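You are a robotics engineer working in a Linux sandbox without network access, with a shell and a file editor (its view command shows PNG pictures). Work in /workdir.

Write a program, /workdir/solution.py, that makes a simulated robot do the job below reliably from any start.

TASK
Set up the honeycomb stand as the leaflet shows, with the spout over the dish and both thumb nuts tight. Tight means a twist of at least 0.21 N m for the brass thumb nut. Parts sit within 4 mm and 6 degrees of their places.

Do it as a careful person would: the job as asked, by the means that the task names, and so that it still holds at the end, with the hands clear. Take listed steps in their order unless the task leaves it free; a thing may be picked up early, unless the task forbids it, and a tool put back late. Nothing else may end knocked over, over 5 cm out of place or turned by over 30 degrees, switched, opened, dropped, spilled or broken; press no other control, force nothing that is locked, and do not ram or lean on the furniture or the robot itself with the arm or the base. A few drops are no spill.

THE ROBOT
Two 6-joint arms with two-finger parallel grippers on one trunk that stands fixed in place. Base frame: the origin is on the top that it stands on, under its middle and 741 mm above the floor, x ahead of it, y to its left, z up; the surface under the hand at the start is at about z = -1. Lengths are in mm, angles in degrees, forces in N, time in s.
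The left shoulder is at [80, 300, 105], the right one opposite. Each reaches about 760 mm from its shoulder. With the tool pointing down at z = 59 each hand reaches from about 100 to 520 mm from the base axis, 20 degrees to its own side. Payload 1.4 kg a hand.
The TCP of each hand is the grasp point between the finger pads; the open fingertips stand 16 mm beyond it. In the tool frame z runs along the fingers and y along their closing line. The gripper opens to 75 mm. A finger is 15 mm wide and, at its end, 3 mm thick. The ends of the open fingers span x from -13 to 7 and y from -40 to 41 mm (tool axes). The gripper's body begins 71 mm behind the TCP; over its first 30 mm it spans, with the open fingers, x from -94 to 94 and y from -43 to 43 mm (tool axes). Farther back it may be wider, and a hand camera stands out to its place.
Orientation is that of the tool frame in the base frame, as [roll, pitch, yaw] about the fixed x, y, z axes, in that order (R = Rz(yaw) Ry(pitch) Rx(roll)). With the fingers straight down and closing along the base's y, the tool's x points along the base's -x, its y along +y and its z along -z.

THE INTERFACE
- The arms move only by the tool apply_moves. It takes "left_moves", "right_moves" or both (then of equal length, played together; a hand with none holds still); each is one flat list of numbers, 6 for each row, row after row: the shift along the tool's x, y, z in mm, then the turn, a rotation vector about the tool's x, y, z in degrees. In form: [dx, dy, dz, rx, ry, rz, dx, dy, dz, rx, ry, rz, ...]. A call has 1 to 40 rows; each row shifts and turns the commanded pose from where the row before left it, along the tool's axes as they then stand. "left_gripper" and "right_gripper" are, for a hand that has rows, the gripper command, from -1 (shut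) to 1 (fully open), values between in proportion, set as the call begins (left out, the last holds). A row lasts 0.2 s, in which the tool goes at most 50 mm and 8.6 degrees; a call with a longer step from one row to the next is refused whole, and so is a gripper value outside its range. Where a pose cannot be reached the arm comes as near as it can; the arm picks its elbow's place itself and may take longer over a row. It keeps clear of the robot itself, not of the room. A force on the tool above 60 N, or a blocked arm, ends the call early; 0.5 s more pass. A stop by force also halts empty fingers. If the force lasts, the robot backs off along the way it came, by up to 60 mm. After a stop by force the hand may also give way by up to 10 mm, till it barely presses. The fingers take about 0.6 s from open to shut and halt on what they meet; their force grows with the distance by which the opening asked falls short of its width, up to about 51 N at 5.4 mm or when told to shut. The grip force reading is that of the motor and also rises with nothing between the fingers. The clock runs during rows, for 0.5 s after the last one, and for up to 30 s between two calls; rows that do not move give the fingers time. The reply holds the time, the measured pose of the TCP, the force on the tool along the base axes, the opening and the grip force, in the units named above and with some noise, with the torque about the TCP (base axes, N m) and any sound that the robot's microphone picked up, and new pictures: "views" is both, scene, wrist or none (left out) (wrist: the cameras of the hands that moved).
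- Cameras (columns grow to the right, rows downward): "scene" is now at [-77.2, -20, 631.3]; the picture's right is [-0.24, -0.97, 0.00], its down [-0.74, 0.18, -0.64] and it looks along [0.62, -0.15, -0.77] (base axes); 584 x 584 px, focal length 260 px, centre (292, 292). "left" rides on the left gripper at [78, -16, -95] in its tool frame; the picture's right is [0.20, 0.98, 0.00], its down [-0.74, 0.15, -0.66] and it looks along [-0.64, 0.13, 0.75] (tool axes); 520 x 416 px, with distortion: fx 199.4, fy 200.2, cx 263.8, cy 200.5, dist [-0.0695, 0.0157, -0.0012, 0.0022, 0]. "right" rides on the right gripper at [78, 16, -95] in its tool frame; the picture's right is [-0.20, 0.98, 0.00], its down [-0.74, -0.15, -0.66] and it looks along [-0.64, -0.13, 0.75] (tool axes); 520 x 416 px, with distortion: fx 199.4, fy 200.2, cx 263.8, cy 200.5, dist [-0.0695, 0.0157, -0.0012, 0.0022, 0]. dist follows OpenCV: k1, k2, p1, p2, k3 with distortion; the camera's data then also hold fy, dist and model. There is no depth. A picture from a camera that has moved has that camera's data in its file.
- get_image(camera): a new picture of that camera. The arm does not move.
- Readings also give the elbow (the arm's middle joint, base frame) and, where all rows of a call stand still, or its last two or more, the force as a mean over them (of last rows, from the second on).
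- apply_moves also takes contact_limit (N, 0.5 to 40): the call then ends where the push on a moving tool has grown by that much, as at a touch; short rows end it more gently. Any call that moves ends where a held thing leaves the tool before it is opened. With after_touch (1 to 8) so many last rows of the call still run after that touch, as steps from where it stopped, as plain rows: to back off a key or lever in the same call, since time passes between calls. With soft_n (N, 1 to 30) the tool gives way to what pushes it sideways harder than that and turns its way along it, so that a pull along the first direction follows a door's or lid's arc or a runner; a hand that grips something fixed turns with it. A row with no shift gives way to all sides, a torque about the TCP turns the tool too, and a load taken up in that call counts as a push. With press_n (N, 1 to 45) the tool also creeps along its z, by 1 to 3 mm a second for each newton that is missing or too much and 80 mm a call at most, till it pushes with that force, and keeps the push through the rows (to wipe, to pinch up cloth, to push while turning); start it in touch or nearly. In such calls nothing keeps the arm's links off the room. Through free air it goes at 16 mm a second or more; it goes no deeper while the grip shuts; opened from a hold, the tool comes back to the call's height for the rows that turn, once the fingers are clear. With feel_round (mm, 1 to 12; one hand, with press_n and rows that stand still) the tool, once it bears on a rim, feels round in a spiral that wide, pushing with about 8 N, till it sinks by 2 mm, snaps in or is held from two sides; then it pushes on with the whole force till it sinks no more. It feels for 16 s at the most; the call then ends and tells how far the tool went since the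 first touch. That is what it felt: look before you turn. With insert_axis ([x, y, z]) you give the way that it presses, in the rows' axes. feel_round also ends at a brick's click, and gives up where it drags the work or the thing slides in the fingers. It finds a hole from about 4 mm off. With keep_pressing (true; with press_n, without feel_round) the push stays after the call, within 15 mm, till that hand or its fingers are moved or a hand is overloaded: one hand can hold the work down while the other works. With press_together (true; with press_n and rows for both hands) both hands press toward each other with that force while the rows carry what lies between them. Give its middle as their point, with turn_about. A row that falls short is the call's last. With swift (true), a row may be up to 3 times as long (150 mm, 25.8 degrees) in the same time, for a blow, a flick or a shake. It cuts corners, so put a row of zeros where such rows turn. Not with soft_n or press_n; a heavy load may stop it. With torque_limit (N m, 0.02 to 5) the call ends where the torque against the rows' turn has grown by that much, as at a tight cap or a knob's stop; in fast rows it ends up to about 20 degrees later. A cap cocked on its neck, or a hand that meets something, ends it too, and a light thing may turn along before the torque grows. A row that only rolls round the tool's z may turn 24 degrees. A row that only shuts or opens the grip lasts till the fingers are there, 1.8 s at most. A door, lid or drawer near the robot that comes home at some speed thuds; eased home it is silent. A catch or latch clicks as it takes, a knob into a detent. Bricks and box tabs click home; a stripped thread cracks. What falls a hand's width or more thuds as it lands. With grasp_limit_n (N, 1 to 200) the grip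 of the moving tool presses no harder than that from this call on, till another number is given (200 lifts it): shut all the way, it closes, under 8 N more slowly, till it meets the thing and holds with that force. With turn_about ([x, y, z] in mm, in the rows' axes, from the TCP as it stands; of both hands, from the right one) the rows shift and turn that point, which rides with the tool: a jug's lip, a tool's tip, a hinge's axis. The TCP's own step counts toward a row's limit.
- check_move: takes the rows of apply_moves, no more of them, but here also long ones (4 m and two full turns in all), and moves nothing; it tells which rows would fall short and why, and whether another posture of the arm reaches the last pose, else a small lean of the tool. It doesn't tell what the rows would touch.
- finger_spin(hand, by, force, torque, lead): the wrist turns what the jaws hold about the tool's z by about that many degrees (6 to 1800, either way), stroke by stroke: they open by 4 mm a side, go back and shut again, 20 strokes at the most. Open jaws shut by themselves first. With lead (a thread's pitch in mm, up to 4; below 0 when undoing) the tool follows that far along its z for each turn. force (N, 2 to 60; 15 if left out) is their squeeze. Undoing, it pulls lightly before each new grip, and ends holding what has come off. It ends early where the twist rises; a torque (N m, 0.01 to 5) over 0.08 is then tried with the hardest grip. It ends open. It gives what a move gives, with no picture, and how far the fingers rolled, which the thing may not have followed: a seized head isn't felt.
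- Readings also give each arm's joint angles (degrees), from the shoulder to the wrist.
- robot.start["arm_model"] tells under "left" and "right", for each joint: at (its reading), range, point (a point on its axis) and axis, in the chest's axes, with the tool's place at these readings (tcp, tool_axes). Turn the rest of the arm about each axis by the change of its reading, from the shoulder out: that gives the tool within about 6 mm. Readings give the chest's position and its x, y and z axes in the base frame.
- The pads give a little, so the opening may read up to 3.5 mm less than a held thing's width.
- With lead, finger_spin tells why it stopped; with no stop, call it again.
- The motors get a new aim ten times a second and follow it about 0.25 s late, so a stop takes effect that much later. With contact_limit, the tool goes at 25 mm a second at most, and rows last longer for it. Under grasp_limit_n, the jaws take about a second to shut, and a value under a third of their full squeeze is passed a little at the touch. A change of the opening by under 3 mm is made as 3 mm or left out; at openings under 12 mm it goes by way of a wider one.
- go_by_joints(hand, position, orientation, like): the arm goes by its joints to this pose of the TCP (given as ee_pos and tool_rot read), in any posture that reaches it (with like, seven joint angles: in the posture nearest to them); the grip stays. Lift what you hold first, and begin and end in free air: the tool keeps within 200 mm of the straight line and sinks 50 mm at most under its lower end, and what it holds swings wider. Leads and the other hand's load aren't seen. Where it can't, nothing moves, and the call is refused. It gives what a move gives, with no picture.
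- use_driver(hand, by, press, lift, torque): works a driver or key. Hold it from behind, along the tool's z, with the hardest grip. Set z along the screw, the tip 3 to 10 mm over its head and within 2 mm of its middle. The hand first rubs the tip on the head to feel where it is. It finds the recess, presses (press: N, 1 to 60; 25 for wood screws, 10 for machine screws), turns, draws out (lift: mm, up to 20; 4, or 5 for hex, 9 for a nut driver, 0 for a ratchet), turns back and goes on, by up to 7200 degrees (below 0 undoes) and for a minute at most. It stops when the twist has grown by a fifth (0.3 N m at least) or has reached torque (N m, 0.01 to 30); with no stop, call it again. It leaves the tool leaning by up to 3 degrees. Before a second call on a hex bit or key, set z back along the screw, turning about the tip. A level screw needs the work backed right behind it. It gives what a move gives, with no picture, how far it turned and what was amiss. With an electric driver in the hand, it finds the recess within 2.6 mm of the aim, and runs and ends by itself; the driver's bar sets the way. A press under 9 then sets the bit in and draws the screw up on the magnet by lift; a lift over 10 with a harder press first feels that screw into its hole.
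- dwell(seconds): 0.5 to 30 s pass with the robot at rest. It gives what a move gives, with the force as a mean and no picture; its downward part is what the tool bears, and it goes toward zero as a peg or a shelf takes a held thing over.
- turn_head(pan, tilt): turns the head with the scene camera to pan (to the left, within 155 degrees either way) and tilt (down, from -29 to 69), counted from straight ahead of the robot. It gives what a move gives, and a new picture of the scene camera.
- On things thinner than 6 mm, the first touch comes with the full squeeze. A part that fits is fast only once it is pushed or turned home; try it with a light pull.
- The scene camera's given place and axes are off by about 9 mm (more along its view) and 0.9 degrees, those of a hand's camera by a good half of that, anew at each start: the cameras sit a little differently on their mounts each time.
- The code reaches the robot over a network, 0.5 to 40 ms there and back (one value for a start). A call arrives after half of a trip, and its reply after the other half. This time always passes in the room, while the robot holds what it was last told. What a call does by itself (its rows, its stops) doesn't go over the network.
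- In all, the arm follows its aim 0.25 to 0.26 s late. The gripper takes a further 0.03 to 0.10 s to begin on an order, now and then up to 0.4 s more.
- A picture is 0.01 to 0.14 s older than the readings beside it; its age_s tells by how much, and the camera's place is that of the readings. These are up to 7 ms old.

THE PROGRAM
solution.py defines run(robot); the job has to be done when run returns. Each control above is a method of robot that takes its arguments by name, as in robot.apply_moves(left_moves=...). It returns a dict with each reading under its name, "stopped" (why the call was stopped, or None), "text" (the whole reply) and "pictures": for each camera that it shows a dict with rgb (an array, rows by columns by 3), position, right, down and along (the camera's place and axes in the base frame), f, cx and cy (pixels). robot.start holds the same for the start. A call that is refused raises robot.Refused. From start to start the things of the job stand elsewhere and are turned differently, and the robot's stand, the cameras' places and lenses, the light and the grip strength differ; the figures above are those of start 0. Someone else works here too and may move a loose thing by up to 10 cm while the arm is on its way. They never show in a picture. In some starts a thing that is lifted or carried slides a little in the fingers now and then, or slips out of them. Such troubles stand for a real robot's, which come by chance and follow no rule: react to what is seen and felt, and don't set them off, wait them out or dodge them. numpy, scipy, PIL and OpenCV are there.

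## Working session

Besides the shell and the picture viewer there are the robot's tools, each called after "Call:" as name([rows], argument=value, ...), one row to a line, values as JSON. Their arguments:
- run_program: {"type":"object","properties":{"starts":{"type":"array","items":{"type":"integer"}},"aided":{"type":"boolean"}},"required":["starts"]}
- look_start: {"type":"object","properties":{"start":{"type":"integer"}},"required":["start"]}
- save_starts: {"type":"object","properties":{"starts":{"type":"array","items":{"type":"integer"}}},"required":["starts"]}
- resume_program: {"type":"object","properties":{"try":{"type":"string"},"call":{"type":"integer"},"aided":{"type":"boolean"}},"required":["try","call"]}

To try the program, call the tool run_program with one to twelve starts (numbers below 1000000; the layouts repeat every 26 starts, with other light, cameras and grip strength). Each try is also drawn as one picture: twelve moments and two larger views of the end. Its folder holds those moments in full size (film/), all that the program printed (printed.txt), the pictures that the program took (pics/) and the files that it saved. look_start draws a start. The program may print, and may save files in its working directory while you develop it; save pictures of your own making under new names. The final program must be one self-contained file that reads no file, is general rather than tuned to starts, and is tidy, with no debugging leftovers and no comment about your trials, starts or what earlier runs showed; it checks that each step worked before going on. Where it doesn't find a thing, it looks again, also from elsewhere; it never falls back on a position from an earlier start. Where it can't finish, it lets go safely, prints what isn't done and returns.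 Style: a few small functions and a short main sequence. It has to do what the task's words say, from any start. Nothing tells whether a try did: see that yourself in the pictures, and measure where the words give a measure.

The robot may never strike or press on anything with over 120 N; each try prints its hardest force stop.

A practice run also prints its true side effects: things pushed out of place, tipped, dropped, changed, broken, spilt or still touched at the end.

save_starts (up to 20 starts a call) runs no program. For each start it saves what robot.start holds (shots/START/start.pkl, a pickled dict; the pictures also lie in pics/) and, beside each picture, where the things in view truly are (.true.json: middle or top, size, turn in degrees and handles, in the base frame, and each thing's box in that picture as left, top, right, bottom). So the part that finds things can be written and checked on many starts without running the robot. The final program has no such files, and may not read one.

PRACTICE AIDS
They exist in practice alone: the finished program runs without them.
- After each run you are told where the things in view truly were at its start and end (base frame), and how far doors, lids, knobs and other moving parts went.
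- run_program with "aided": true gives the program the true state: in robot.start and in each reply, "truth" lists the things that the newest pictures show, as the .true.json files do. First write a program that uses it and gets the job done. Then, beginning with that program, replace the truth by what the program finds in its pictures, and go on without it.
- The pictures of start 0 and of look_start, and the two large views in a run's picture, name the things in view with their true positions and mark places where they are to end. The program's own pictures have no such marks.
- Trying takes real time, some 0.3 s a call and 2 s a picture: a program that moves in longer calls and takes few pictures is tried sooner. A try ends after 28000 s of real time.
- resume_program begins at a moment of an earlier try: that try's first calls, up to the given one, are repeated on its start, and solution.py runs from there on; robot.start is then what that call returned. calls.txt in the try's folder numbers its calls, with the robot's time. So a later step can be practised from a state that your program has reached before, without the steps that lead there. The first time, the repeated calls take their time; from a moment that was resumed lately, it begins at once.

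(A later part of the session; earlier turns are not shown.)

```bash
cd /workdir && cat src/40_vision.py src/45_room.py
```

```text
# ---------------------------------------------------------------- seeing

POLE = beads([(-5, 0, 30, 52), (-5, 0, 75, 48)], [(-10, 0, 115, 24), (-140, 0, 480, 24)], [(-110, 0, 590, 95)])
OPPONENT = np.float32([(0.33, 0.34, 0.33), (0.7, 0, -0.7), (0.35, -0.7, 0.35)])


class View:
    """A picture with the arms' stances at that moment."""

    def __init__(self, picture, arms, arm=None, mount=None):
        self.arm, self.mount = arm, arm.mount if arm else mount
        self.stances, self.openings = {a: a.stance for a in arms}, {a: a.opening for a in arms}
        self.rgb = np.ascontiguousarray(picture["rgb"], np.uint8)
        self.image = cv2.GaussianBlur(np.float32(self.rgb) @ OPPONENT.T, (0, 0), 0.6)
        self.focal = np.array([picture["f"], picture.get("fy", picture["f"])])
        self.centre, self.dist = np.array([picture["cx"], picture["cy"]]) - 0.5, np.array(picture.get("dist", np.zeros(5)))
        self.given, self.slack = pose(picture["position"]), Unknown(0.5, 0.1)
        self.given[:3, :3] = Rotation.from_matrix(np.c_[picture["right"], picture["down"], picture["along"]]).as_matrix()

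    def chain(self):
        """The camera's pose, and how each unknown moves it."""
        if self.arm:
            tool, moves = self.arm.chain(self)
            C = tool @ MOUNT[self.arm.hand] @ self.mount.pose()
        else:
            C = self.given @ self.slack.pose() @ self.mount.pose()
            moves = {self.slack: screws(C)}
        return C, {**moves, self.mount: screws(C)}

    def project(self, points):
        """Pixels of points in the camera's frame, and which of them lie in the picture."""
        k1, k2, p1, p2 = map(float, self.dist[:4])
        depth = np.maximum(points[..., 2], 1)
        x, y = points[..., 0] / depth, points[..., 1] / depth
        r2 = np.minimum(x * x + y * y, 9)
        scale = 1 + r2 * (k1 + k2 * r2) + 2 * (p1 * y + p2 * x)
        u = (x * scale + p2 * r2) * float(self.focal[0]) + float(self.centre[0])
        v = (y * scale + p1 * r2) * float(self.focal[1]) + float(self.centre[1])
        inside = (depth > 20) & (r2 < 3.5) & (u > 3) & (v > 3) & (u < self.rgb.shape[1] - 4) & (v < self.rgb.shape[0] - 4)
        return np.stack([u, v], -1), inside

    def rays(self, pixels):
        flat = cv2.undistortPoints(((pixels - self.centre) / self.focal)[:, None], np.eye(3), self.dist)[:, 0]
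        return unit(np.c_[flat, np.ones(len(flat))])

    def blockers(self, things):
        """All that can hide something: solids and spheres."""
        spheres = [np.c_[a.spheres(s.joints(), self.openings[a])] for a, s in self.stances.items()]
        return [(t.chain(self)[0], t.shape) for t in things], np.vstack(spheres + [POLE])


def free_length(eye, rays, placed, spheres):
    """How far each ray from the eye gets."""
    to = spheres[:, :3] - eye
    along = rays @ to.T
    hit = (along ** 2 > norm(to) ** 2 - spheres[:, 3] ** 2) & (along > 30)
    length = np.where(hit, along - spheres[:, 3], 1e4).min(1, initial=1e4)
    for T, shape in placed:
        to = apply(T, shape.centre) - eye
        near = (rays @ to) ** 2 > to @ to - shape.radius ** 2
        if near.any():
            A = inv(T @ shape.solids)
            way = A[:, :3, :3] @ rays[near].T + 1e-9
            middle, half = -apply(A, eye[None]).transpose(0, 2, 1) / way, np.abs((shape.halves[..., None] - 0.3) / way)
            enter, leave = (middle - half).max(1), (middle + half).min(1)
            length[near] = np.minimum(length[near], np.where((leave > enter) & (enter > 0), enter, 1e4).min(0))
    return length


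def outline(view, C, T, shape, blockers):
    """A part's visible edge samples, some pixels apart: points, pixels and the edges' directions in the picture."""
    points, steps = apply(T, shape.edges[:, :3]), shape.edges[:, 3:6] @ T[:3, :3].T
    points += shape.edges[:, 6:] * unit(np.cross(steps, points - C[:3, 3]))
    (pixels, ahead), (inside, _) = view.project(apply(inv(C), np.array([points, points + steps])))
    keep = np.flatnonzero(np.diff(np.cumsum(norm(ahead - pixels) * inside) // 3.5, prepend=0))
    sight = points[keep] - C[:3, 3]
    keep = keep[free_length(C[:3, 3], unit(sight), *blockers) > norm(sight) - 0.5]
    return points[keep], pixels[keep], unit(ahead - pixels)[keep]


def crossings(view, pixels, along, reach):
    """Offsets and strengths of the six clearest edges that run beside each sample."""
    across = along[:, ::-1] * (1, -1)
    offsets = np.arange(-reach - 2, reach + 2.1, 0.5)
    rows = [cv2.remap(view.image, np.float32((pixels + side * along)[:, None] + across[:, None] * offsets[:, None]),
                      None, cv2.INTER_CUBIC, borderMode=cv2.BORDER_REPLICATE) for side in (-1.5, 0, 1.5)]
    mean = sum(rows) / 3
    slope, skew = norm(mean[:, 2:] - mean[:, :-2]), norm(rows[2] - rows[0])[:, 2:-2] / 3
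    a, b, c = slope[:, :-2], slope[:, 1:-1], slope[:, 2:]
    clutter = cv2.blur(slope, (21, 1))[:, 1:-1]
    strength = ((b > a) & (b >= c)) * b ** 2 / (b ** 2 + (1.2 + 0.8 * clutter) ** 2 + (3 * skew) ** 2)
    place = offsets[2:-2] + np.clip(0.25 * (c - a) / np.maximum(2 * b - a - c, 1e-6), -0.5, 0.5)
    best = np.argsort(-strength, 1)[:, :6]
    return np.take_along_axis(place, best, 1), np.take_along_axis(strength, best, 1) ** 2


def columns(free, moves, against):
    """How the free unknowns, in units of their spread, move one body against another."""
    zero = np.zeros((6, 6))
    return np.hstack([(moves.get(u, zero) - against.get(u, zero)) * u.spread for u in free])


def edge_terms(views, things, scenery, free, loose):
    """For all visible samples: pixels per unknown, the edges found beside them, and whose samples they are."""
    terms = [(np.zeros((0, 6 * len(free))), np.zeros((0, 6)), np.zeros((0, 6)), np.zeros(0, int))]
    for view in views:
        (C, camera_moves), blockers = view.chain(), view.blockers({*scenery, *things})
        for k, thing in enumerate(things):
            T, moves = thing.chain(view)
            points, pixels, along = outline(view, C, T, thing.shape, blockers)
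            if len(points):
                nudged = view.project(apply(inv(C), points[:, None] + 0.1 * np.eye(3)))[0]
                push = 10 * np.einsum("nij,nj->ni", nudged - pixels[:, None], along[:, ::-1] * (1, -1))
                J = np.c_[push, np.cross(points, push)] @ columns(free, moves, camera_moves)
                reach = int(np.clip(2 * loose * norm(J).max(), 3, 24))
                terms.append((J, *crossings(view, pixels, along, reach), np.full(len(J), k)))
    return [np.concatenate(t) for t in zip(*terms)]


def align(J, offsets, strengths, H, g, starts):
    """Draws the samples onto the edges from many starts at once. Gives the best step and how well each sample fits."""
    steps = RNG.normal(size=(starts, len(g))) * np.linspace(0, 1.4, starts)[:, None] ** 0.5
    for blur in (3, 3, 2, 2, 1.4, 1.4, 1, 1, 0.7, 0.6, 0.6)[0 if starts > 1 else 5:]:
        miss = offsets - (steps @ J.T)[..., None]
        pull = strengths * np.exp(-0.5 * (miss / blur) ** 2)
        fit = pull.sum(-1)
        score = np.log(fit + 0.15).sum(1) + steps @ g - 0.5 * (steps @ H * steps).sum(1)
        order = np.argsort(-score)[:1 + len(steps) * (blur > 0.6) * 3 // 4]
        share = 0.6 / (fit[order] + 0.15) / blur ** 2
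        ahead = (share * (pull * offsets).sum(-1)[order]) @ J + g
        steps = np.linalg.solve(J.T * (share * fit[order])[:, None] @ J + H, ahead[..., None])[..., 0]
    return steps[0], np.minimum(fit[order[0]], 1)


def advance(free, step):
    for unknown, part in zip(free, step.reshape(-1, 6)):
        unknown.value += part * unknown.spread


def prior(free):
    return np.eye(6 * len(free)), -np.concatenate([(u.value - u.mean) / u.spread for u in free])


def slacks(views):
    return list(dict.fromkeys(u for v in views for u in [s.slack for s in v.stances.values()] + [v.slack] * (not v.arm)))


def fit(views, things, scenery, also=(), known=prior, rounds=(1, 0.3, 0)):
    """Corrects the things' poses, and other unknowns too. Gives for each thing its fit (1 is usual) and its sample count."""
    free = [t.error for t in things] + list(also)
    for loose in rounds:
        J, offsets, strengths, owner = edge_terms(views, things, scenery, free, loose)
        step, fits = align(J, offsets, strengths, *known(free), 1 + int(40 * loose ** 2))
        advance(free, step)
    counts = np.bincount(owner, minlength=len(things))
    return np.bincount(owner, fits, len(things)) / (counts + 3) / [CLARITY.get(t.shape, 0.42) for t in things], counts


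def hop(views, thing, scenery, tries):
    """Fits a thing again from starts farther off, and moves it to the best match if that is clearly better."""
    error, matches = thing.error, []
    loose = error.spread >= 2
    for k in range(tries):
        if k:
            error.mean = loose * RNG.normal(max(matches, key=first)[2], 3 * error.spread * (RNG.random(6) < 0.6))
            error.value = error.mean.copy()
        (quality,), (count,) = fit(views, [thing], scenery, rounds=(1, 0.2, 0) if k else [0])
        evidence = count * (quality - 0.3)
        matches.append((0.95 * evidence - 5 - norm(error.value / error.spread) if k else evidence, error.mean, error.value))
    _, error.mean, error.value = max(matches, key=first)
    return matches


def landmarks(views):
    """Pairs of views with their rays to the same spots in the room."""
    sift, found, pairs = cv2.SIFT_create(900, contrastThreshold=0.02, enable_precise_upscale=True), [], []
    for view in views:
        spots, looks = sift.detectAndCompute(cv2.cvtColor(view.rgb, cv2.COLOR_RGB2GRAY), None)
        if len(spots) > 10:
            rays, C = view.rays(np.array([s.pt for s in spots])), view.chain()[0]
            room = free_length(C[:3, 3], rays @ C[:3, :3].T, [], view.blockers([])[1] + (0, 0, 0, 5)) > 2000
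            found.append((view, rays[room], unit(np.sqrt(looks[room]))))
    for (v, a, first), (w, b, second) in itertools.combinations(found, 2):
        if min(len(a), len(b)) > 10:
            apart = 1 - first @ second.T
            mate, two = apart.argmin(1), np.partition(apart, 1, axis=1)
            good = (two[:, 0] < 0.55 * two[:, 1]) & (apart.argmin(0)[mate] == np.arange(len(a)))
            if good.sum() > 7:
                pairs.append((v, w, a[good], b[mate[good]]))
    return pairs


def landmark_terms(pairs, free, tolerance):
    """Normal equations that make the rays of each landmark meet."""
    H, g = prior(free)
    chains = {view: view.chain() for view in {view for pair in pairs for view in pair[:2]}}
    for v, w, a, b in pairs:
        (A, first), (B, second) = chains[v], chains[w]
        a, b, t = a @ A[:3, :3].T, b @ B[:3, :3].T, (B - A)[:3, 3]
        scale = 200 / (np.hypot(norm(np.cross(t, a)), norm(np.cross(t, b))) + 1)
        normal = np.cross(a, b)
        miss, push = scale * (normal @ t), normal - np.outer(normal @ unit(t), unit(t))
        J = scale[:, None] * np.c_[push, np.cross(B[:3, 3], push) + np.cross(b, np.cross(t, a))]
        weighted, S = 2 * J.T * (tolerance / (tolerance ** 2 + miss ** 2)) ** 2, columns(free, second, first)
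        H, g = H + S.T @ (weighted @ J) @ S, g - S.T @ (weighted @ miss)
    return H, g


CELL = 4
GRID = np.stack(np.meshgrid(np.arange(-80, 944, CELL), np.arange(-864, 864, CELL), [0], indexing="ij"), -1)[:, :, 0]


def overheads(views, scenery):
    """Gives a function: for a height, the tints and edge directions that the views agree on over the table."""
    prepared = []
    for view in views:
        C, (rows, cols) = view.chain()[0], view.rgb.shape[:2]
        rays = view.rays(np.mgrid[0:rows:4, 0:cols:4][::-1].reshape(2, -1).T + 1.5) @ C[:3, :3].T
        length = free_length(C[:3, 3], rays, *view.blockers(scenery))
        ground = C[:3, 3] + rays * C[2, 3] / np.maximum(-rays[:, 2:], 1e-3)
        bare = (length > 2000) & (np.abs(ground[:, 0] - 300) < 260) & (np.abs(ground[:, 1]) < 560)
        if bare.sum() > 50:
            rgb = (view.rgb + 8.0) / (np.median(view.rgb[::4, ::4].reshape(-1, 3)[bare], 0) + 8)
            warm, light = np.clip(2 * np.log(rgb[..., 0] / rgb[..., 2]) - 0.25, 0, 1), np.log(rgb.mean(2))
            tints = np.dstack([warm, np.clip(2.5 * light - 0.3, 0, 1) * (1 - warm), np.clip(-1.6 * light - 0.3, 0, 1) * (1 - warm)])
            depth = cv2.resize(cv2.erode(np.float32(length).reshape(view.rgb[::4, ::4].shape[:2]), None), (cols, rows),
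                               interpolation=cv2.INTER_NEAREST)
            prepared.append((view, np.float32(inv(C)), np.float32(np.dstack([tints, depth]))))

    @functools.cache
    def overhead(z):
        tints, grain, count = 0, 0, 1.0
        for view, A, layers in prepared:
            points = apply(A, np.float32(GRID + z * Z))
            pixels, inside = view.project(points)
            layers, image = (cv2.remap(m, pixels, None, cv2.INTER_LINEAR, borderMode=cv2.BORDER_REPLICATE) for m in (layers, view.image))
            seen = inside & (layers[..., 3] > norm(points))
            slope = cv2.Sobel(image, -1, 0, 1, scale=1 / 8) + 1j * cv2.Sobel(image, -1, 1, 0, scale=1 / 8)
            doubled = np.einsum("ijk,ijk->ij", slope, slope)
            tints, grain, count = tints + layers[..., :3] * seen[..., None], grain + seen * doubled / (np.abs(doubled) + 40), count + seen
        return tints / count[..., None], grain / count
    return overhead


def candidates(shape, rest, overhead, count):
    """The likeliest poses of a shape that lies on the table in the given way, with their scores."""
    def stamp(points, values, blur):
        template = np.zeros(GRID.shape[:2], np.complex64)
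        np.add.at(template, tuple(np.rint(points[:, :2] / CELL).astype(int).T), values)
        return np.conj(fft.fft2(template)) * blur

    blur = np.float32(np.exp(-16 * (fft.fftfreq(len(GRID))[:, None] ** 2 + fft.fftfreq(GRID.shape[1]) ** 2)))
    top = apply(rest, shape.corners[0])[:, 2].max()
    points, steps = apply(rest, shape.edges[:, :3]), unit(shape.edges[:, 3:6]) @ rest[:3, :3].T
    rim = (np.abs(points[:, 2] - top) < 7) & (np.abs(steps[:, 2]) < 0.5)
    layers = [(fft.fft2(overhead(round(top))[1]), points[rim], -(steps[rim, 0] + 1j * steps[rim, 1]) ** 2 / rim.sum(), 2)]
    flat = np.mgrid[-230:231:3, -130:131:3, 0:1].reshape(3, -1).T
    levels = np.arange(top, 10, -55)
    for z in levels:
        gap = box_gaps(flat + (z - 2) * Z, rest @ shape.solids, shape.halves)
        core, halo = gap < 1, (gap > 5) & (gap < 14)
        values = 0.6 * (core / core.sum() - 0.7 * halo / halo.sum()) / len(levels)
        layers.append((fft.fft2(overhead(round(z))[0] @ shape.tint), flat[core | halo], values[core | halo], 0))
    yaws = np.arange(0, max(shape.period, 1) if abs(rest[2, 2]) > 0.9 else 360, min(800 / norm(points[:, :2]).max(), 30))
    scores = np.array([fft.ifft2(sum(spectrum * stamp(apply(turned(Z, yaw), at), values * np.exp(1j * spin * np.radians(yaw)), blur)
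                                     for spectrum, at, values, spin in layers)).real for yaw in yaws], np.float32)
    for _ in range(count):
        k, i, j = np.unravel_index(scores.argmax(), scores.shape)
        yield scores[k, i, j], pose(GRID[i, j], yaws[k] * Z) @ rest
        scores[np.cos(np.radians(yaws - yaws[k])) > 0.7, max(i - 6, 0):i + 7, max(j - 6, 0):j + 7] = -1


def box_gaps(points, solids, halves):
    """Distance from each point to the nearest solid."""
    return norm(np.maximum(np.abs(apply(inv(solids), points)) - halves[:, None], 0)).min(0)


def overlaps(thing, others):
    core = apply(thing.pose(), 0.7 * thing.shape.edges[::5, :3] + 0.3 * thing.shape.centre)
    return any(box_gaps(core, o.pose() @ o.shape.solids, o.shape.halves).min() == 0 for o in others)


def lying(thing, mm, degrees):
    """Lets a fit shift the thing on its support and turn it about the vertical."""
    return thing.doubt(mm, mm, 0.05, 0.02, 0.02, degrees)


def search(thing, views, scenery):
    """Puts a thing where it matches the views best, and gives its fit. A spot where it was missed counts less."""
    shape, overhead, was = thing.shape, overheads(views, scenery), thing.middle()
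    usual = shifted(Z, 6 * (shape is FRAME))
    guesses = [(1.15 * (score + 0.5), T) for score, T in candidates(shape, usual, overhead, 16 if shape is POST else 6)]
    guesses += [(score + 0.5, T) for rest in shape.rests[1:] for score, T in candidates(shape, rest, overhead, 4)]
    guesses += [(1.1 * max(odds for odds, _ in guesses), thing.pose())] * int(was[2] > 0)
    matches = []
    for odds, T in guesses:
        trial = lying(Thing(shape, T), 4, min(900 / norm(np.ptp(apply(T, shape.points), axis=0)[:2]), 20))
        if not overlaps(trial, [other for other in scenery if other is not thing.on and other.shape is not CRADLE]):
            quality, stayed = fit(views, [trial], scenery)[0][0], norm(trial.middle() - was) < 8
            matches.append((quality * odds / (1 + (thing.missing and stayed)), quality, stayed, trial.pose()))
    if not matches:
        raise Trouble(f"the {shape.name} is not to be seen")
    _, quality, stayed, T = max(matches, key=lambda match: match[0])
    if shape is POST:
        tops = [lying(Thing(POST_TOP, way), 0.5, 1) for way in T @ turned(Z, (0, 180))]
        T = max(tops, key=lambda top: fit(views, [top], scenery, rounds=[0])[0][0]).pose()
    if not (stayed and thing.on):
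        thing.put(T)
    thing.missing = False
    return quality
# ---------------------------------------------------------------- the room

SURVEY = np.array([(0, -10, -15, 80, 0, 0), (-5, 5, -30, 75, -30, -105), (-25, -10, -5, 65, 65, -100),
                   (-45, -5, -15, 75, -25, -105), (-65, -10, -25, 85, 5, -80), (-70, -20, 0, 80, 25, 105),
                   (-30, -15, -13, 85, -10, 10), (65, -15, -15, 75, 0, 105), (70, 15, -30, 75, -70, -105),
                   (65, -5, -15, 80, -35, -90), (25, -10, -5, 85, -40, -90)], float)
PARKED = np.array([65, 12, -42, 80, 0, 0], float)
MIRROR = {"left": 1, "right": np.array([-1, 1, 1, 1, -1, -1])}
LARGE, SMALL = (LEAFLET, BASE, FRAME), (BLOCK, POST, POST, BAR, GUTTER, DISH, NUT, NUT)


class Room:
    """The robot and what it knows of its surroundings."""

    def __init__(self, robot):
        self.robot, self.head, self.clarity = robot, Unknown(7, 0.6), 0
        self.arms = [Arm(self, hand) for hand in SIDE]
        self.things = [Thing(PLATE, arm.seat) for arm in self.arms]

    def call(self, control, **arguments):
        try:
            reply = getattr(self.robot, control)(**arguments)
        except self.robot.Refused as refusal:
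            raise Trouble(str(refusal)) from None
        for arm in self.arms:
            arm.note(reply)
        return reply

    def all(self, *shapes):
        return [thing for thing in self.things if thing.shape in shapes]

    def stand(self):
        """The base and the parts that are on it."""
        return self.all(BASE) + [thing for thing in self.things if isinstance(thing.on, Thing)]

    def placed(self, without=None):
        return [(thing.pose(), thing.shape) for thing in self.things if thing is not without and thing.on not in self.arms]

    def look(self, *arms):
        reply = self.call("apply_moves", views="wrist", **{arm.hand + "_moves": [0] * 6 for arm in arms})
        return [View(reply["pictures"][arm.hand], self.arms, arm) for arm in arms]

    def glance(self, pan, tilt):
        reply = self.call("turn_head", pan=pan, tilt=tilt)
        return [View(reply["pictures"]["scene"], self.arms, mount=self.head)]

    def refit(self, views, *things, rounds=(1, 0.3, 0)):
        """Corrects the things' poses and the arms' readings. Gives how well the first thing fits; 1 is usual."""
        fits, counts = fit(views, things, self.things, slacks(views), rounds=rounds)
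        return fits[0] / self.clarity if counts[0] > 15 else 1

    def confirm(self, views, thing, *others):
        """Like refit, but tries farther off too, and insists that the thing is there."""
        free = [t.error for t in (thing, *others)] + slacks(views)
        before, tries = [u.value.copy() for u in free], []
        for scale, odds in ((1, 1.25), (3, 1)):
            for unknown, value in zip(free, before):
                unknown.value = value.copy()
            thing.error.spread *= scale
            quality = self.refit(views, thing, *others)
            thing.error.spread /= scale
            tries.append((quality * odds, quality, [u.value for u in free]))
        _, quality, values = max(tries, key=lambda t: t[0])
        for unknown, value in zip(free, values if quality > 0.5 else before):
            unknown.value = value
        if quality <= 0.5:
            thing.missing = thing.on not in self.arms
            raise Trouble(f"the {thing.shape.name} is not where it was")
        if values is tries[1][2]:
            thing.doubt(*thing.error.spread)

    def rise(self):
        """Lifts both hands straight up from where they start, leaning them no more than needed."""
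        for arm in self.arms:
            F = frames(arm.hand, arm.aim)
            leaning = F[6] @ turned(F[1, :3, 1] @ F[6, :3, :3], -np.arange(60))
            q = angles(arm.hand, shifted(Z, np.linspace(0, 330 - F[6, 2, 3], 16))[:, None] @ leaning)
            arm.play(q[np.arange(16), (leeway(q) > 0).argmax(1)])
            arm.play(ramp(arm.goal, SURVEY[-1] * MIRROR[arm.hand]))

    def look_round(self):
        """Pictures the table from all sides, with the hands high above all that stands on it."""
        views = self.glance(0, 58)
        for arm in self.arms:
            for q in [] if arm.load else SURVEY * MIRROR[arm.hand]:
                arm.slack = Unknown(*SLACK)
                arm.play(ramp(arm.goal, q), 75)
                views += self.look(arm)
            views += self.glance(25 * SIDE[arm.hand], 50)
        return views

    def survey(self, views, groups, unknowns=()):
        """Looks for each group of things in turn, and calibrates the unknowns on all that is found."""
        pairs, free, fits = landmarks(views), [*unknowns, *slacks(views)], []
        for tolerance in (20, 12, 8, 5, 3, 2, 1.4, 1, 1, 0.8):
            advance(free, np.linalg.solve(*landmark_terms(pairs, free, tolerance)))
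        known = [thing for thing in self.things if thing not in sum(groups, [])]
        for group in groups:
            for thing in group:
                fits.append(search(thing, views, [t for t in known if not (t.on and thing.shape is BASE)]))
                known.append(thing)
                if thing.shape is FRAME and not self.all(CRADLE):
                    known.append(Thing(CRADLE, shifted(Z, -6) @ thing.pose()))
            loose = [lying(t, 5, 3 if t.shape is POST else 1) for t in known if not t.on and t.shape not in (PLATE, LEAFLET)]
            fit(views, loose, known, free, lambda more: landmark_terms(pairs, more, 0.8), (0.16, 0.16, 0, 0))
        self.things, self.clarity = known, self.clarity or np.median(fits)
        for arm in self.arms:
            arm.goal = arm.stance.joints()

    def explore(self):
        """Calibrates arms and cameras, and finds everything on the table."""
        self.rise()
        groups = [[Thing(shape) for shape in group] for group in (LARGE, SMALL)]
        self.survey(self.look_round(), groups, [u for arm in self.arms for u in (arm.foot, arm.offsets, arm.mount)] + [self.head])

    def find_missing(self):
        missing = [thing for thing in self.things if thing.missing]
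        if missing:
            self.survey(self.look_round(), [missing])
```

```bash
cd /workdir && cat src/50_planning.py src/60_handling.py
```

```text
# ---------------------------------------------------------------- planning

LEVERS = np.array([8, 8, 7, 4.5, 3.5, 2.5])  # about how many mm the hand moves per degree of each joint
BACK, LIFT = 45, 35


def gaps(centres, radii, placed, spheres):
    """How far spheres are from the table, placed shapes and other spheres, up to 50."""
    points, gap = centres.reshape(-1, 3), np.minimum(centres[..., 2], radii + 50).ravel()
    groups = np.array_split(spheres, len(spheres) // 16 + 1)
    middles = [apply(T, shape.centre) for T, shape in placed] + [group[:, :3].mean(0) for group in groups]
    apart = cdist(middles, points)
    for (T, shape), far in zip(placed, apart):
        near = np.flatnonzero(far - shape.radius < gap)
        if len(near):
            gap[near] = np.minimum(gap[near], box_gaps(points[near], T @ shape.solids, shape.halves))
    for group, middle, far in zip(groups, middles[len(placed):], apart[len(placed):]):
        near = np.flatnonzero(far - (norm(group[:, :3] - middle) + group[:, 3]).max() < gap)
        gap[near] = np.minimum(gap[near], (cdist(group[:, :3], points[near]) - group[:, 3:]).min(0))
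    return gap.reshape(centres.shape[:-1]) - radii


def arm_gaps(centres, radii, placed, spheres):
    """Like gaps, for an arm's spheres, which must also keep off its own upper links."""
    gap = gaps(centres, radii, placed, np.vstack([POLE, *spheres]))
    for k in range(-9, 0):
        gap[:, :-16] = np.minimum(gap[:, :-16], norm(centres[:, :-16] - centres[:, k, None]) - radii[:-16] - radii[k] - 14)
    return gap[:, :-1]


def route(arm, goal, opening):
    """Joint angles between which the arm can go straight to the goal, clear of everything."""
    placed, others, ends = arm.room.placed(), [arm.other.body(load=arm.other.load)], np.array([arm.goal, goal])

    def clearance(q):
        return arm_gaps(*arm.spheres(q, opening, arm.load), placed, others)

    def farthest(a, b):
        """How far the way from a to b is free. Near its two ends, the route may be as tight as they are."""
        steps = np.linspace(a, b, int(norm((b - a) * LEVERS) / 12) + 2)[1:]
        for q in np.array_split(steps, len(steps) // 12 + 1):
            needed = (tight + (margin / 80) ** 2 * cdist(q * LEVERS, ends * LEVERS)[..., None]).min(1)
            free = (clearance(q) > np.minimum(needed, margin)).all(1) & (arm.leeway(q) > min(1, *arm.leeway(ends)) - 0.1)
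            if not free.all():
                return np.vstack([a, q])[free.argmin()]
            a = q[-1]
        return b

    def grow(tree, target):
        way = tree[norm(([way[-1] for way in tree] - target) * LEVERS).argmin()]
        tree.append(way + [farthest(way[-1], target)])
        return tree[-1][-1]

    def shorten(way):
        nodes, short = [q for a, b in zip(way, way[1:]) for q in np.linspace(a, b, 4)[1:]], way[:1]
        while nodes:
            k = next((k for k in reversed(range(len(nodes))) if farthest(short[-1], nodes[k]) is nodes[k]), 0)
            nodes, short = nodes[k + 1:], short + [nodes[k]]
        return short

    tight, trees, margin = np.minimum(clearance(ends), 0.8 * clearance(ends)) - 1, ([[ends[0]]], [[goal]]), 30
    for attempt in range(1200):
        spread = RNG.uniform(5, 70) * RNG.normal((0, -0.4, -0.3, 0, 0, 0), 4 / LEVERS)
        target = ends[0] + np.clip(RNG.uniform(-0.4, 1.4), 0, 1) * (goal - ends[0]) + spread
        if attempt % 6 in (1, 2):
            target = arm.solve(shifted(Z, RNG.uniform(0, 10) ** 2) @ arm.frames(ends[attempt % 2])[6] @ shifted(Z, -RNG.uniform(0, 11) ** 2))
        node = grow(trees[attempt % 2], np.clip(target, *(RANGE.T + arm.offsets.value + [[2], [-2]])) if attempt else goal)
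        if grow(trees[1 - attempt % 2], node) is node:
            return shorten(shorten(trees[1][-1] + trees[0][-1][-2::-1])[::-1])
        margin *= 0.9988
    raise Trouble("no free path")


@functools.cache
def grasps(shape):
    """Tool poses in a part's frame that leave the hand clear of it, their widths, and what speaks against them."""
    found = []
    for (centre, across, width), flip, shallow in itertools.product(shape.pinches, BOTH, (0, 1)):
        turn = Rotation.align_vectors([flip * np.array(across)], [Y])[0].as_rotvec(degrees=True)
        G = pose(centre, turn) @ turned(Y, np.arange(0, 360, 10)) @ shifted(Z, -10 * shallow)
        for hand in SIDE:
            centres, radii = hand_spheres(hand, width + 10)
            gap = box_gaps(apply(G, centres).reshape(-1, 3), shape.solids, shape.halves).reshape(len(G), len(radii)) - radii
            G = G[(gap > np.where(centres[:, 2] < -65, 8, 0)).all(1)]
        found += [(T, width, 0.6 * shallow) for T in G]
    return [np.array(column) for column in zip(*found)]


class Station:
    """A pose in which a part is taken or let go, the poses it is held in beside that, and the cost of using it."""

    def __init__(self, kind, T, lift, cost=0, swing=0):
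        self.kind, self.T, self.cost = kind, T, cost
        self.held = shifted(Z, np.linspace(0, lift, int(lift / 30) + 1 + (lift > 0))) @ T
        if swing:
            self.held = np.vstack([T @ turned(Z, [swing, swing / 2]), self.held])


def headroom(room, thing):
    """How far a thing has to be lifted to come free."""
    heights = np.arange(LIFT, 170, 15)
    points = apply(shifted(Z, heights) @ thing.pose(), thing.shape.points)
    return heights[(gaps(points, np.zeros(points.shape[1]), room.placed(thing), POLE).min(1) > 12).argmax()]


def waystations(room, thing):
    """Free spots on the table for a new grip, and poses in the air for a hand-over."""
    shape, placed = thing.shape, room.placed(thing)
    spots = RNG.dirichlet(np.full(len(placed), 0.15), 1200) @ np.array([T[:3, 3] * (1, 1, 0) for T, _ in placed])
    lying = pose(spots, np.outer(RNG.uniform(0, 360, len(spots)), Z)) @ shape.rests[0]
    around = apply(lying, shape.points[::3]) * (1, 1, 0) + 60 * Z
    raised = [(shifted(Z, 54) @ T, other) for T, other in placed]
    lying = lying[gaps(around, np.zeros(around.shape[1]), raised, POLE).min(1) > 35][:150]
    turns = np.vstack([Rotation.random(170, RNG).as_rotvec(degrees=True), np.outer(RNG.uniform(0, 360, 80), Z)])
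    aloft = pose(RNG.uniform((220, -130, 150), (480, 130, 430), (250, 3)), turns) @ pose(-shape.centre)
    return ([Station("table", T, LIFT, 3 + shape.centre[2] / 12) for T in lying]
            + [Station("air", T, 0, 3 + 200 / shape.radius) for T in aloft])


class Plan:
    """Finds the cheapest chain of grasps that takes a part to one of its goals."""

    def __init__(self, room, thing, goals, between):
        self.room, self.thing, self.goals, self.between = room, thing, goals, between
        self.G, self.widths, self.flaws = grasps(thing.shape)
        if thing.on in room.arms:
            self.G = np.vstack([self.G, [inv(thing.local())]])
            self.widths, self.flaws = np.r_[self.widths, thing.on.opening], np.r_[self.flaws, 0]
        self.costs, self.checked = {}, set()
        self.hands = [hand_spheres(hand, np.minimum(self.widths + 24, 75)) for hand in SIDE]
        marks = apply(self.G, [(0, 0, 0), (-40, 0, -60), (-44, 0, -130), (80, 0, -105)])
        sizes = (20, 58, 50, 40)
        self.clash = np.any([cdist(marks[:, i], marks[:, j]) < sizes[i] + sizes[j] for i in range(4) for j in range(4)], 0)

    def rough(self, station):
        """Cost of each arm and grasp at a station, judged by reach, height and balance alone."""
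        if station not in self.costs:
            tools, shape = station.T @ self.G, self.thing.shape
            spare = np.array([arm.leeway(arm.solve(tools)) for arm in self.room.arms])
            low = tools[:, 2, 3] + [((centres @ tools[:, 2, :3, None])[..., 0] - radii).min(1) for centres, radii in self.hands]
            torque = shape.weight * norm((tools[:, :3, 3] - apply(station.T, shape.centre))[:, :2])
            self.costs[station] = np.where((spare > 1) & (low > -0.5), 3 * np.exp(-spare / 5) + (torque / 70) ** 2 + self.flaws, np.inf)
        return self.costs[station]

    def postures(self, station, a, g):
        """Joint angles and spheres of an arm while it uses grasps at a station."""
        arm, G = self.room.arms[a], self.G[g][:, None]
        tools = np.concatenate([station.held @ G, station.T @ G @ shifted(Z, [-BACK / 3, -BACK * 2 / 3])], 1)
        opening = np.minimum(self.widths[g] + (12 if station.kind == "goal" else 24), 75)
        q = arm.solve(tools)
        centres, radii = arm.spheres(q.reshape(-1, 6), opening.repeat(q.shape[1]))
        return q, centres, radii, 1.5 + 0.07 * np.maximum(norm(centres - tools[..., :3, 3].reshape(-1, 1, 3)) - 20, 0)

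    def check(self, station, a, g, partner=()):
        """Adds what the way in and out and the surroundings cost, and gives the sum of that."""
        g = [k for k in g if (station, a, k, *partner) not in self.checked]
        if not g:
            return 0
        self.checked.update((station, a, k, *partner) for k in g)
        q, centres, radii, wanted = self.postures(station, a, g)
        other = self.room.arms[1 - a]
        others = [other.body(PARKED * MIRROR[other.hand], 75)]
        others += [other.body(other.solve(station.T @ self.G[h]), min(self.widths[h] + 24, 75)) for h in partner]
        gap = arm_gaps(centres, radii, self.room.placed(self.thing), others)
        clear = ((gap + 1) / wanted[:, :-1]).reshape(len(g), -1).min(1)
        spare = self.room.arms[a].leeway(q).min(1)
        extra = np.where((spare > 0) & (clear > 0), 5 * np.exp(-np.abs(spare) / 2) + 8 * np.exp(-2.5 * np.abs(clear)), np.inf)
        self.costs[station][a, g] += extra
        return extra.sum()

    def exact(self, station):
        for a, costs in enumerate(self.rough(station)):
            self.check(station, a, np.flatnonzero(costs < np.inf))
        return self.costs[station]

    def extend(self, value, chains):
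        """Allows one more change of grip. Gives, for each arm and grasp, the cost still to come and its chain."""
        better, longer = value.copy(), dict(chains)
        for station in self.between:
            costs = self.rough(station)
            onward = costs + value + station.cost
            for a in (0, 1):
                b = 1 - a if station.kind == "air" else onward.min(1).argmin()
                old, new = np.flatnonzero(costs[a] + onward[b].min() < better[a]), np.flatnonzero(onward[b] < np.inf)
                if len(old):
                    totals = np.where(self.clash[old][:, new] & (station.kind == "air"), np.inf, costs[a, old, None] + onward[b, new])
                    for g, total, h in zip(old, totals.min(1), new[totals.argmin(1)]):
                        if total < better[a, g]:
                            better[a, g], longer[a, g] = total, [(station, b, h)] + chains[b, h]
        return better, longer

    def chain(self):
        """The stations in turn, each with the arm and the grasp that hold the part from there on."""
        start = Station("start", self.thing.pose(), headroom(self.room, self.thing))
        if self.thing.on in self.room.arms:
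            first = np.full((2, len(self.G)), np.inf)
            first[self.room.arms.index(self.thing.on), -1] = 0
        else:
            first = self.exact(start)
        last = np.array([self.exact(goal) + goal.cost for goal in self.goals])
        direct = {(a, g): [(self.goals[k], a, g)] for (a, g), k in np.ndenumerate(last.argmin(0))}
        best, total = None, np.inf
        for patience in np.linspace(1.5, 20, 200):
            value, chains = last.min(0), direct
            for changes in (1, 2, 3):
                if (first + value).min() > first.min() + last.min() + 4 * changes:
                    value, chains = self.extend(value, chains)
            a, g = np.unravel_index((first + value).argmin(), value.shape)
            cost, chain = (first + value)[a, g], [(start, a, g)] + chains[a, g]
            if total <= cost + patience:
                break
            for (_, a, g), (station, b, h) in zip(chain, chain[1:-1]):
                cost += self.check(station, a, [g], (h,) * (station.kind == "air"))
                cost += self.check(station, b, [h], (g,) * (station.kind == "air"))
            if cost < total:
                best, total = chain, cost
        self.total = total
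        if not best:
            raise Trouble("no way to grasp it and bring it there")
        return [(station, self.room.arms[a], self.G[g], self.widths[g]) for station, a, g in best]
# ---------------------------------------------------------------- handling

def travel(arm, goal, opening=None):
    """Moves the arm through free air, and sets the fingers on the way."""
    ways = [route(arm, goal, max(opening or 0, arm.opening)) for _ in range(3 if arm.load else 1)]
    way = min(ways, key=lambda w: norm(np.diff(w, axis=0) * LEVERS).sum())
    path = np.vstack([ramp(a, b, 28 if arm.load else 40) for a, b in zip(way, way[1:])])
    path += np.outer(np.linspace(1, 0, len(path)), arm.trim)
    arm.trim, arm.slack = np.zeros(6), Unknown(*2.5 * SLACK)
    if opening:
        arm.play(path[:len(path) // 2 + 1])
        path = path[len(path) // 2:]
    arm.play(path, opening)


def park(arm):
    if not np.allclose(arm.goal, PARKED * MIRROR[arm.hand]):
        travel(arm, PARKED * MIRROR[arm.hand])


def watch(arm, points, views=(), avoid=()):
    """Takes a picture of the points from close by, and from another side than the given views."""
    room, count, target = arm.room, 12000, points.mean(0)
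    away = unit(RNG.normal((0, 0, 0.6), (1, 1, 0.6), (count, 3)))
    far = RNG.uniform(110, 520, count) + 0.6 * norm(points - target).max()
    ahead = unit(RNG.uniform(-0.4, 0.4, (count, 3)) - away)
    right = unit(np.cross(ahead, RNG.normal(size=(count, 3))))
    C = pose(target + far[:, None] * away)
    C[:, :3, :3] = np.stack([right, np.cross(ahead, right), ahead], -1)
    q = arm.solve(C @ inv(MOUNT[arm.hand]))
    merit = (arm.leeway(q) > 4) * np.clip(0.4 + 2 * away[:, 2], 0, 1) / (far + 0.04 * norm((q - arm.goal) * LEVERS))
    for view in views:
        merit *= 0.15 + norm(np.cross(away, unit(view.chain()[0][:3, 3] - target)))
    best = np.argsort(-merit)[:np.count_nonzero(merit)]
    if len(best):
        others = [arm.other.body(load=arm.other.load), *avoid]
        best = best[arm_gaps(*arm.spheres(q[best], arm.opening), room.placed(), others).min(1) > 28][:50]
    if not len(best):
        return []
    solids, spheres = [(t.pose(), t.shape) for t in room.things], np.c_[arm.other.spheres(arm.other.goal, arm.other.opening)]
    for k in best:
        sight = points - C[k, :3, 3]
        reach = free_length(C[k, :3, 3], unit(sight), solids, np.vstack([spheres, np.c_[arm.spheres(q[k], arm.opening)]]))
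        merit[k] *= np.mean((reach > norm(sight) - 1) & (unit(sight) @ ahead[k] > 0.7))
    travel(arm, q[best[merit[best].argmax()]])
    return room.look(arm)


def grip(arm, width, force=200):
    arm.send([arm.aim], 0, grasp_limit_n=force)
    if arm.opening > width + 0.5:
        arm.send([arm.aim] * 2)
    if not max(width - 6, EMPTY) < arm.opening < width + 4:
        raise Trouble("the fingers did not get hold of it")


def release(arm, by=14):
    """Takes the strain out of the arm where it stands, and opens the fingers."""
    arm.send(np.linspace(arm.aim, arm.read, 3)[1:])
    arm.goal, arm.trim = arm.stance.joints(), -arm.slack.value
    arm.send([arm.aim], arm.opening + by)
    if arm.load:
        arm.load.put(arm.load.pose())


def back_off(arm):
    path = arm.solve(arm.pose() @ shifted(Z, np.linspace(0, -BACK * 2 / 3, 6)))
    arm.play(path[np.minimum.accumulate(arm.leeway(path)) > min(arm.leeway(path[0]), 0) - 3])


def in_hand(thing):
    """Lets a fit slide and swivel the thing between the pads."""
    return thing.doubt(4, 0.7, 4, 1, 4, 1.5)


def take(arm, thing, G, width):
    """Takes a thing from where it lies or from the other hand."""
    room, giver = arm.room, thing.on
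    backs = arm.solve(thing.pose() @ G @ shifted(Z, np.linspace(-BACK, -BACK / 2, 6)))
    travel(arm, backs[np.minimum(arm.leeway(backs), 2).argmax()], min(width + 24, 75))
    room.confirm(room.look(*room.arms) if giver else room.look(arm), in_hand(thing) if giver else lying(thing, 3, 3))
    for back in (22, 8, 0):
        arm.anchor()
        arm.glide(thing.pose() @ G @ shifted(Z, -back))
    grip(arm, width)
    if giver:
        release(giver)
        thing.put(inv(G), arm)
        back_off(giver)
    else:
        height = headroom(room, thing)
        thing.put(inv(G), arm)
        arm.glide(shifted(Z, height) @ arm.pose(), 6)
    room.confirm(room.look(arm), in_hand(thing))


def put_down(thing, T):
    arm, room = thing.on, thing.on.room
    travel(arm, arm.solve(shifted(Z, LIFT) @ T @ inv(thing.local())))
    room.confirm(room.look(arm), in_hand(thing))
    for height in (15, 5, -4):
        arm.anchor()
        arm.glide(shifted(Z, height) @ T @ inv(thing.local()), 4)
    release(arm)
    thing.put(T)
    back_off(arm)
    room.confirm(room.look(arm), lying(thing, 4, 4))


def plan(room, thing, goals, between):
    """A chain of grasps to one of the goals; tries more places for a change of grip where there is none."""
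    for _ in range(2):
        with contextlib.suppress(Trouble):
            return Plan(room, thing, goals, between).chain()
        between += waystations(room, thing) + waystations(room, thing)
    return Plan(room, thing, goals, between).chain()


def bring(room, thing, goals):
    """Gets the thing into a hand that can take it to one of the goals, and gives that goal."""
    between = waystations(room, thing)
    for _ in range(8):
        (_, arm, G, width), (station, taker, H, breadth), *_ = plan(room, thing, goals, between)
        park(arm.other)
        if thing.on is not arm:
            take(arm, thing, G, width)
        elif station in goals:
            return station
        elif station.kind == "table":
            put_down(thing, station.T)
        else:
            travel(arm, arm.solve(station.T @ G))
            take(taker, thing, H, breadth)
    raise Trouble("it does not come to lie right in the fingers")


def withdraw(room):
    """After a mishap: lets go of what is not carried, puts down what is, and parks the arms."""
    for arm in sorted(room.arms, key=lambda a: a.load is not None):
        thing = arm.load
        with contextlib.suppress(Trouble):
            if thing and arm.opening > EMPTY:
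                spots = [station for station in waystations(room, thing) if station.kind == "table"]
                put_down(thing, bring(room, thing, spots[:30]).T)
        with contextlib.suppress(Trouble):
            if arm.load and arm.opening < EMPTY:
                thing.put(NOWHERE)
                thing.missing = True
            if not arm.load and arm_gaps(*arm.spheres(arm.goal[None], 75), room.placed(), []).min() < 15:
                release(arm)
                back_off(arm)
        for _ in range(3):
            with contextlib.suppress(Trouble):
                park(arm)
```

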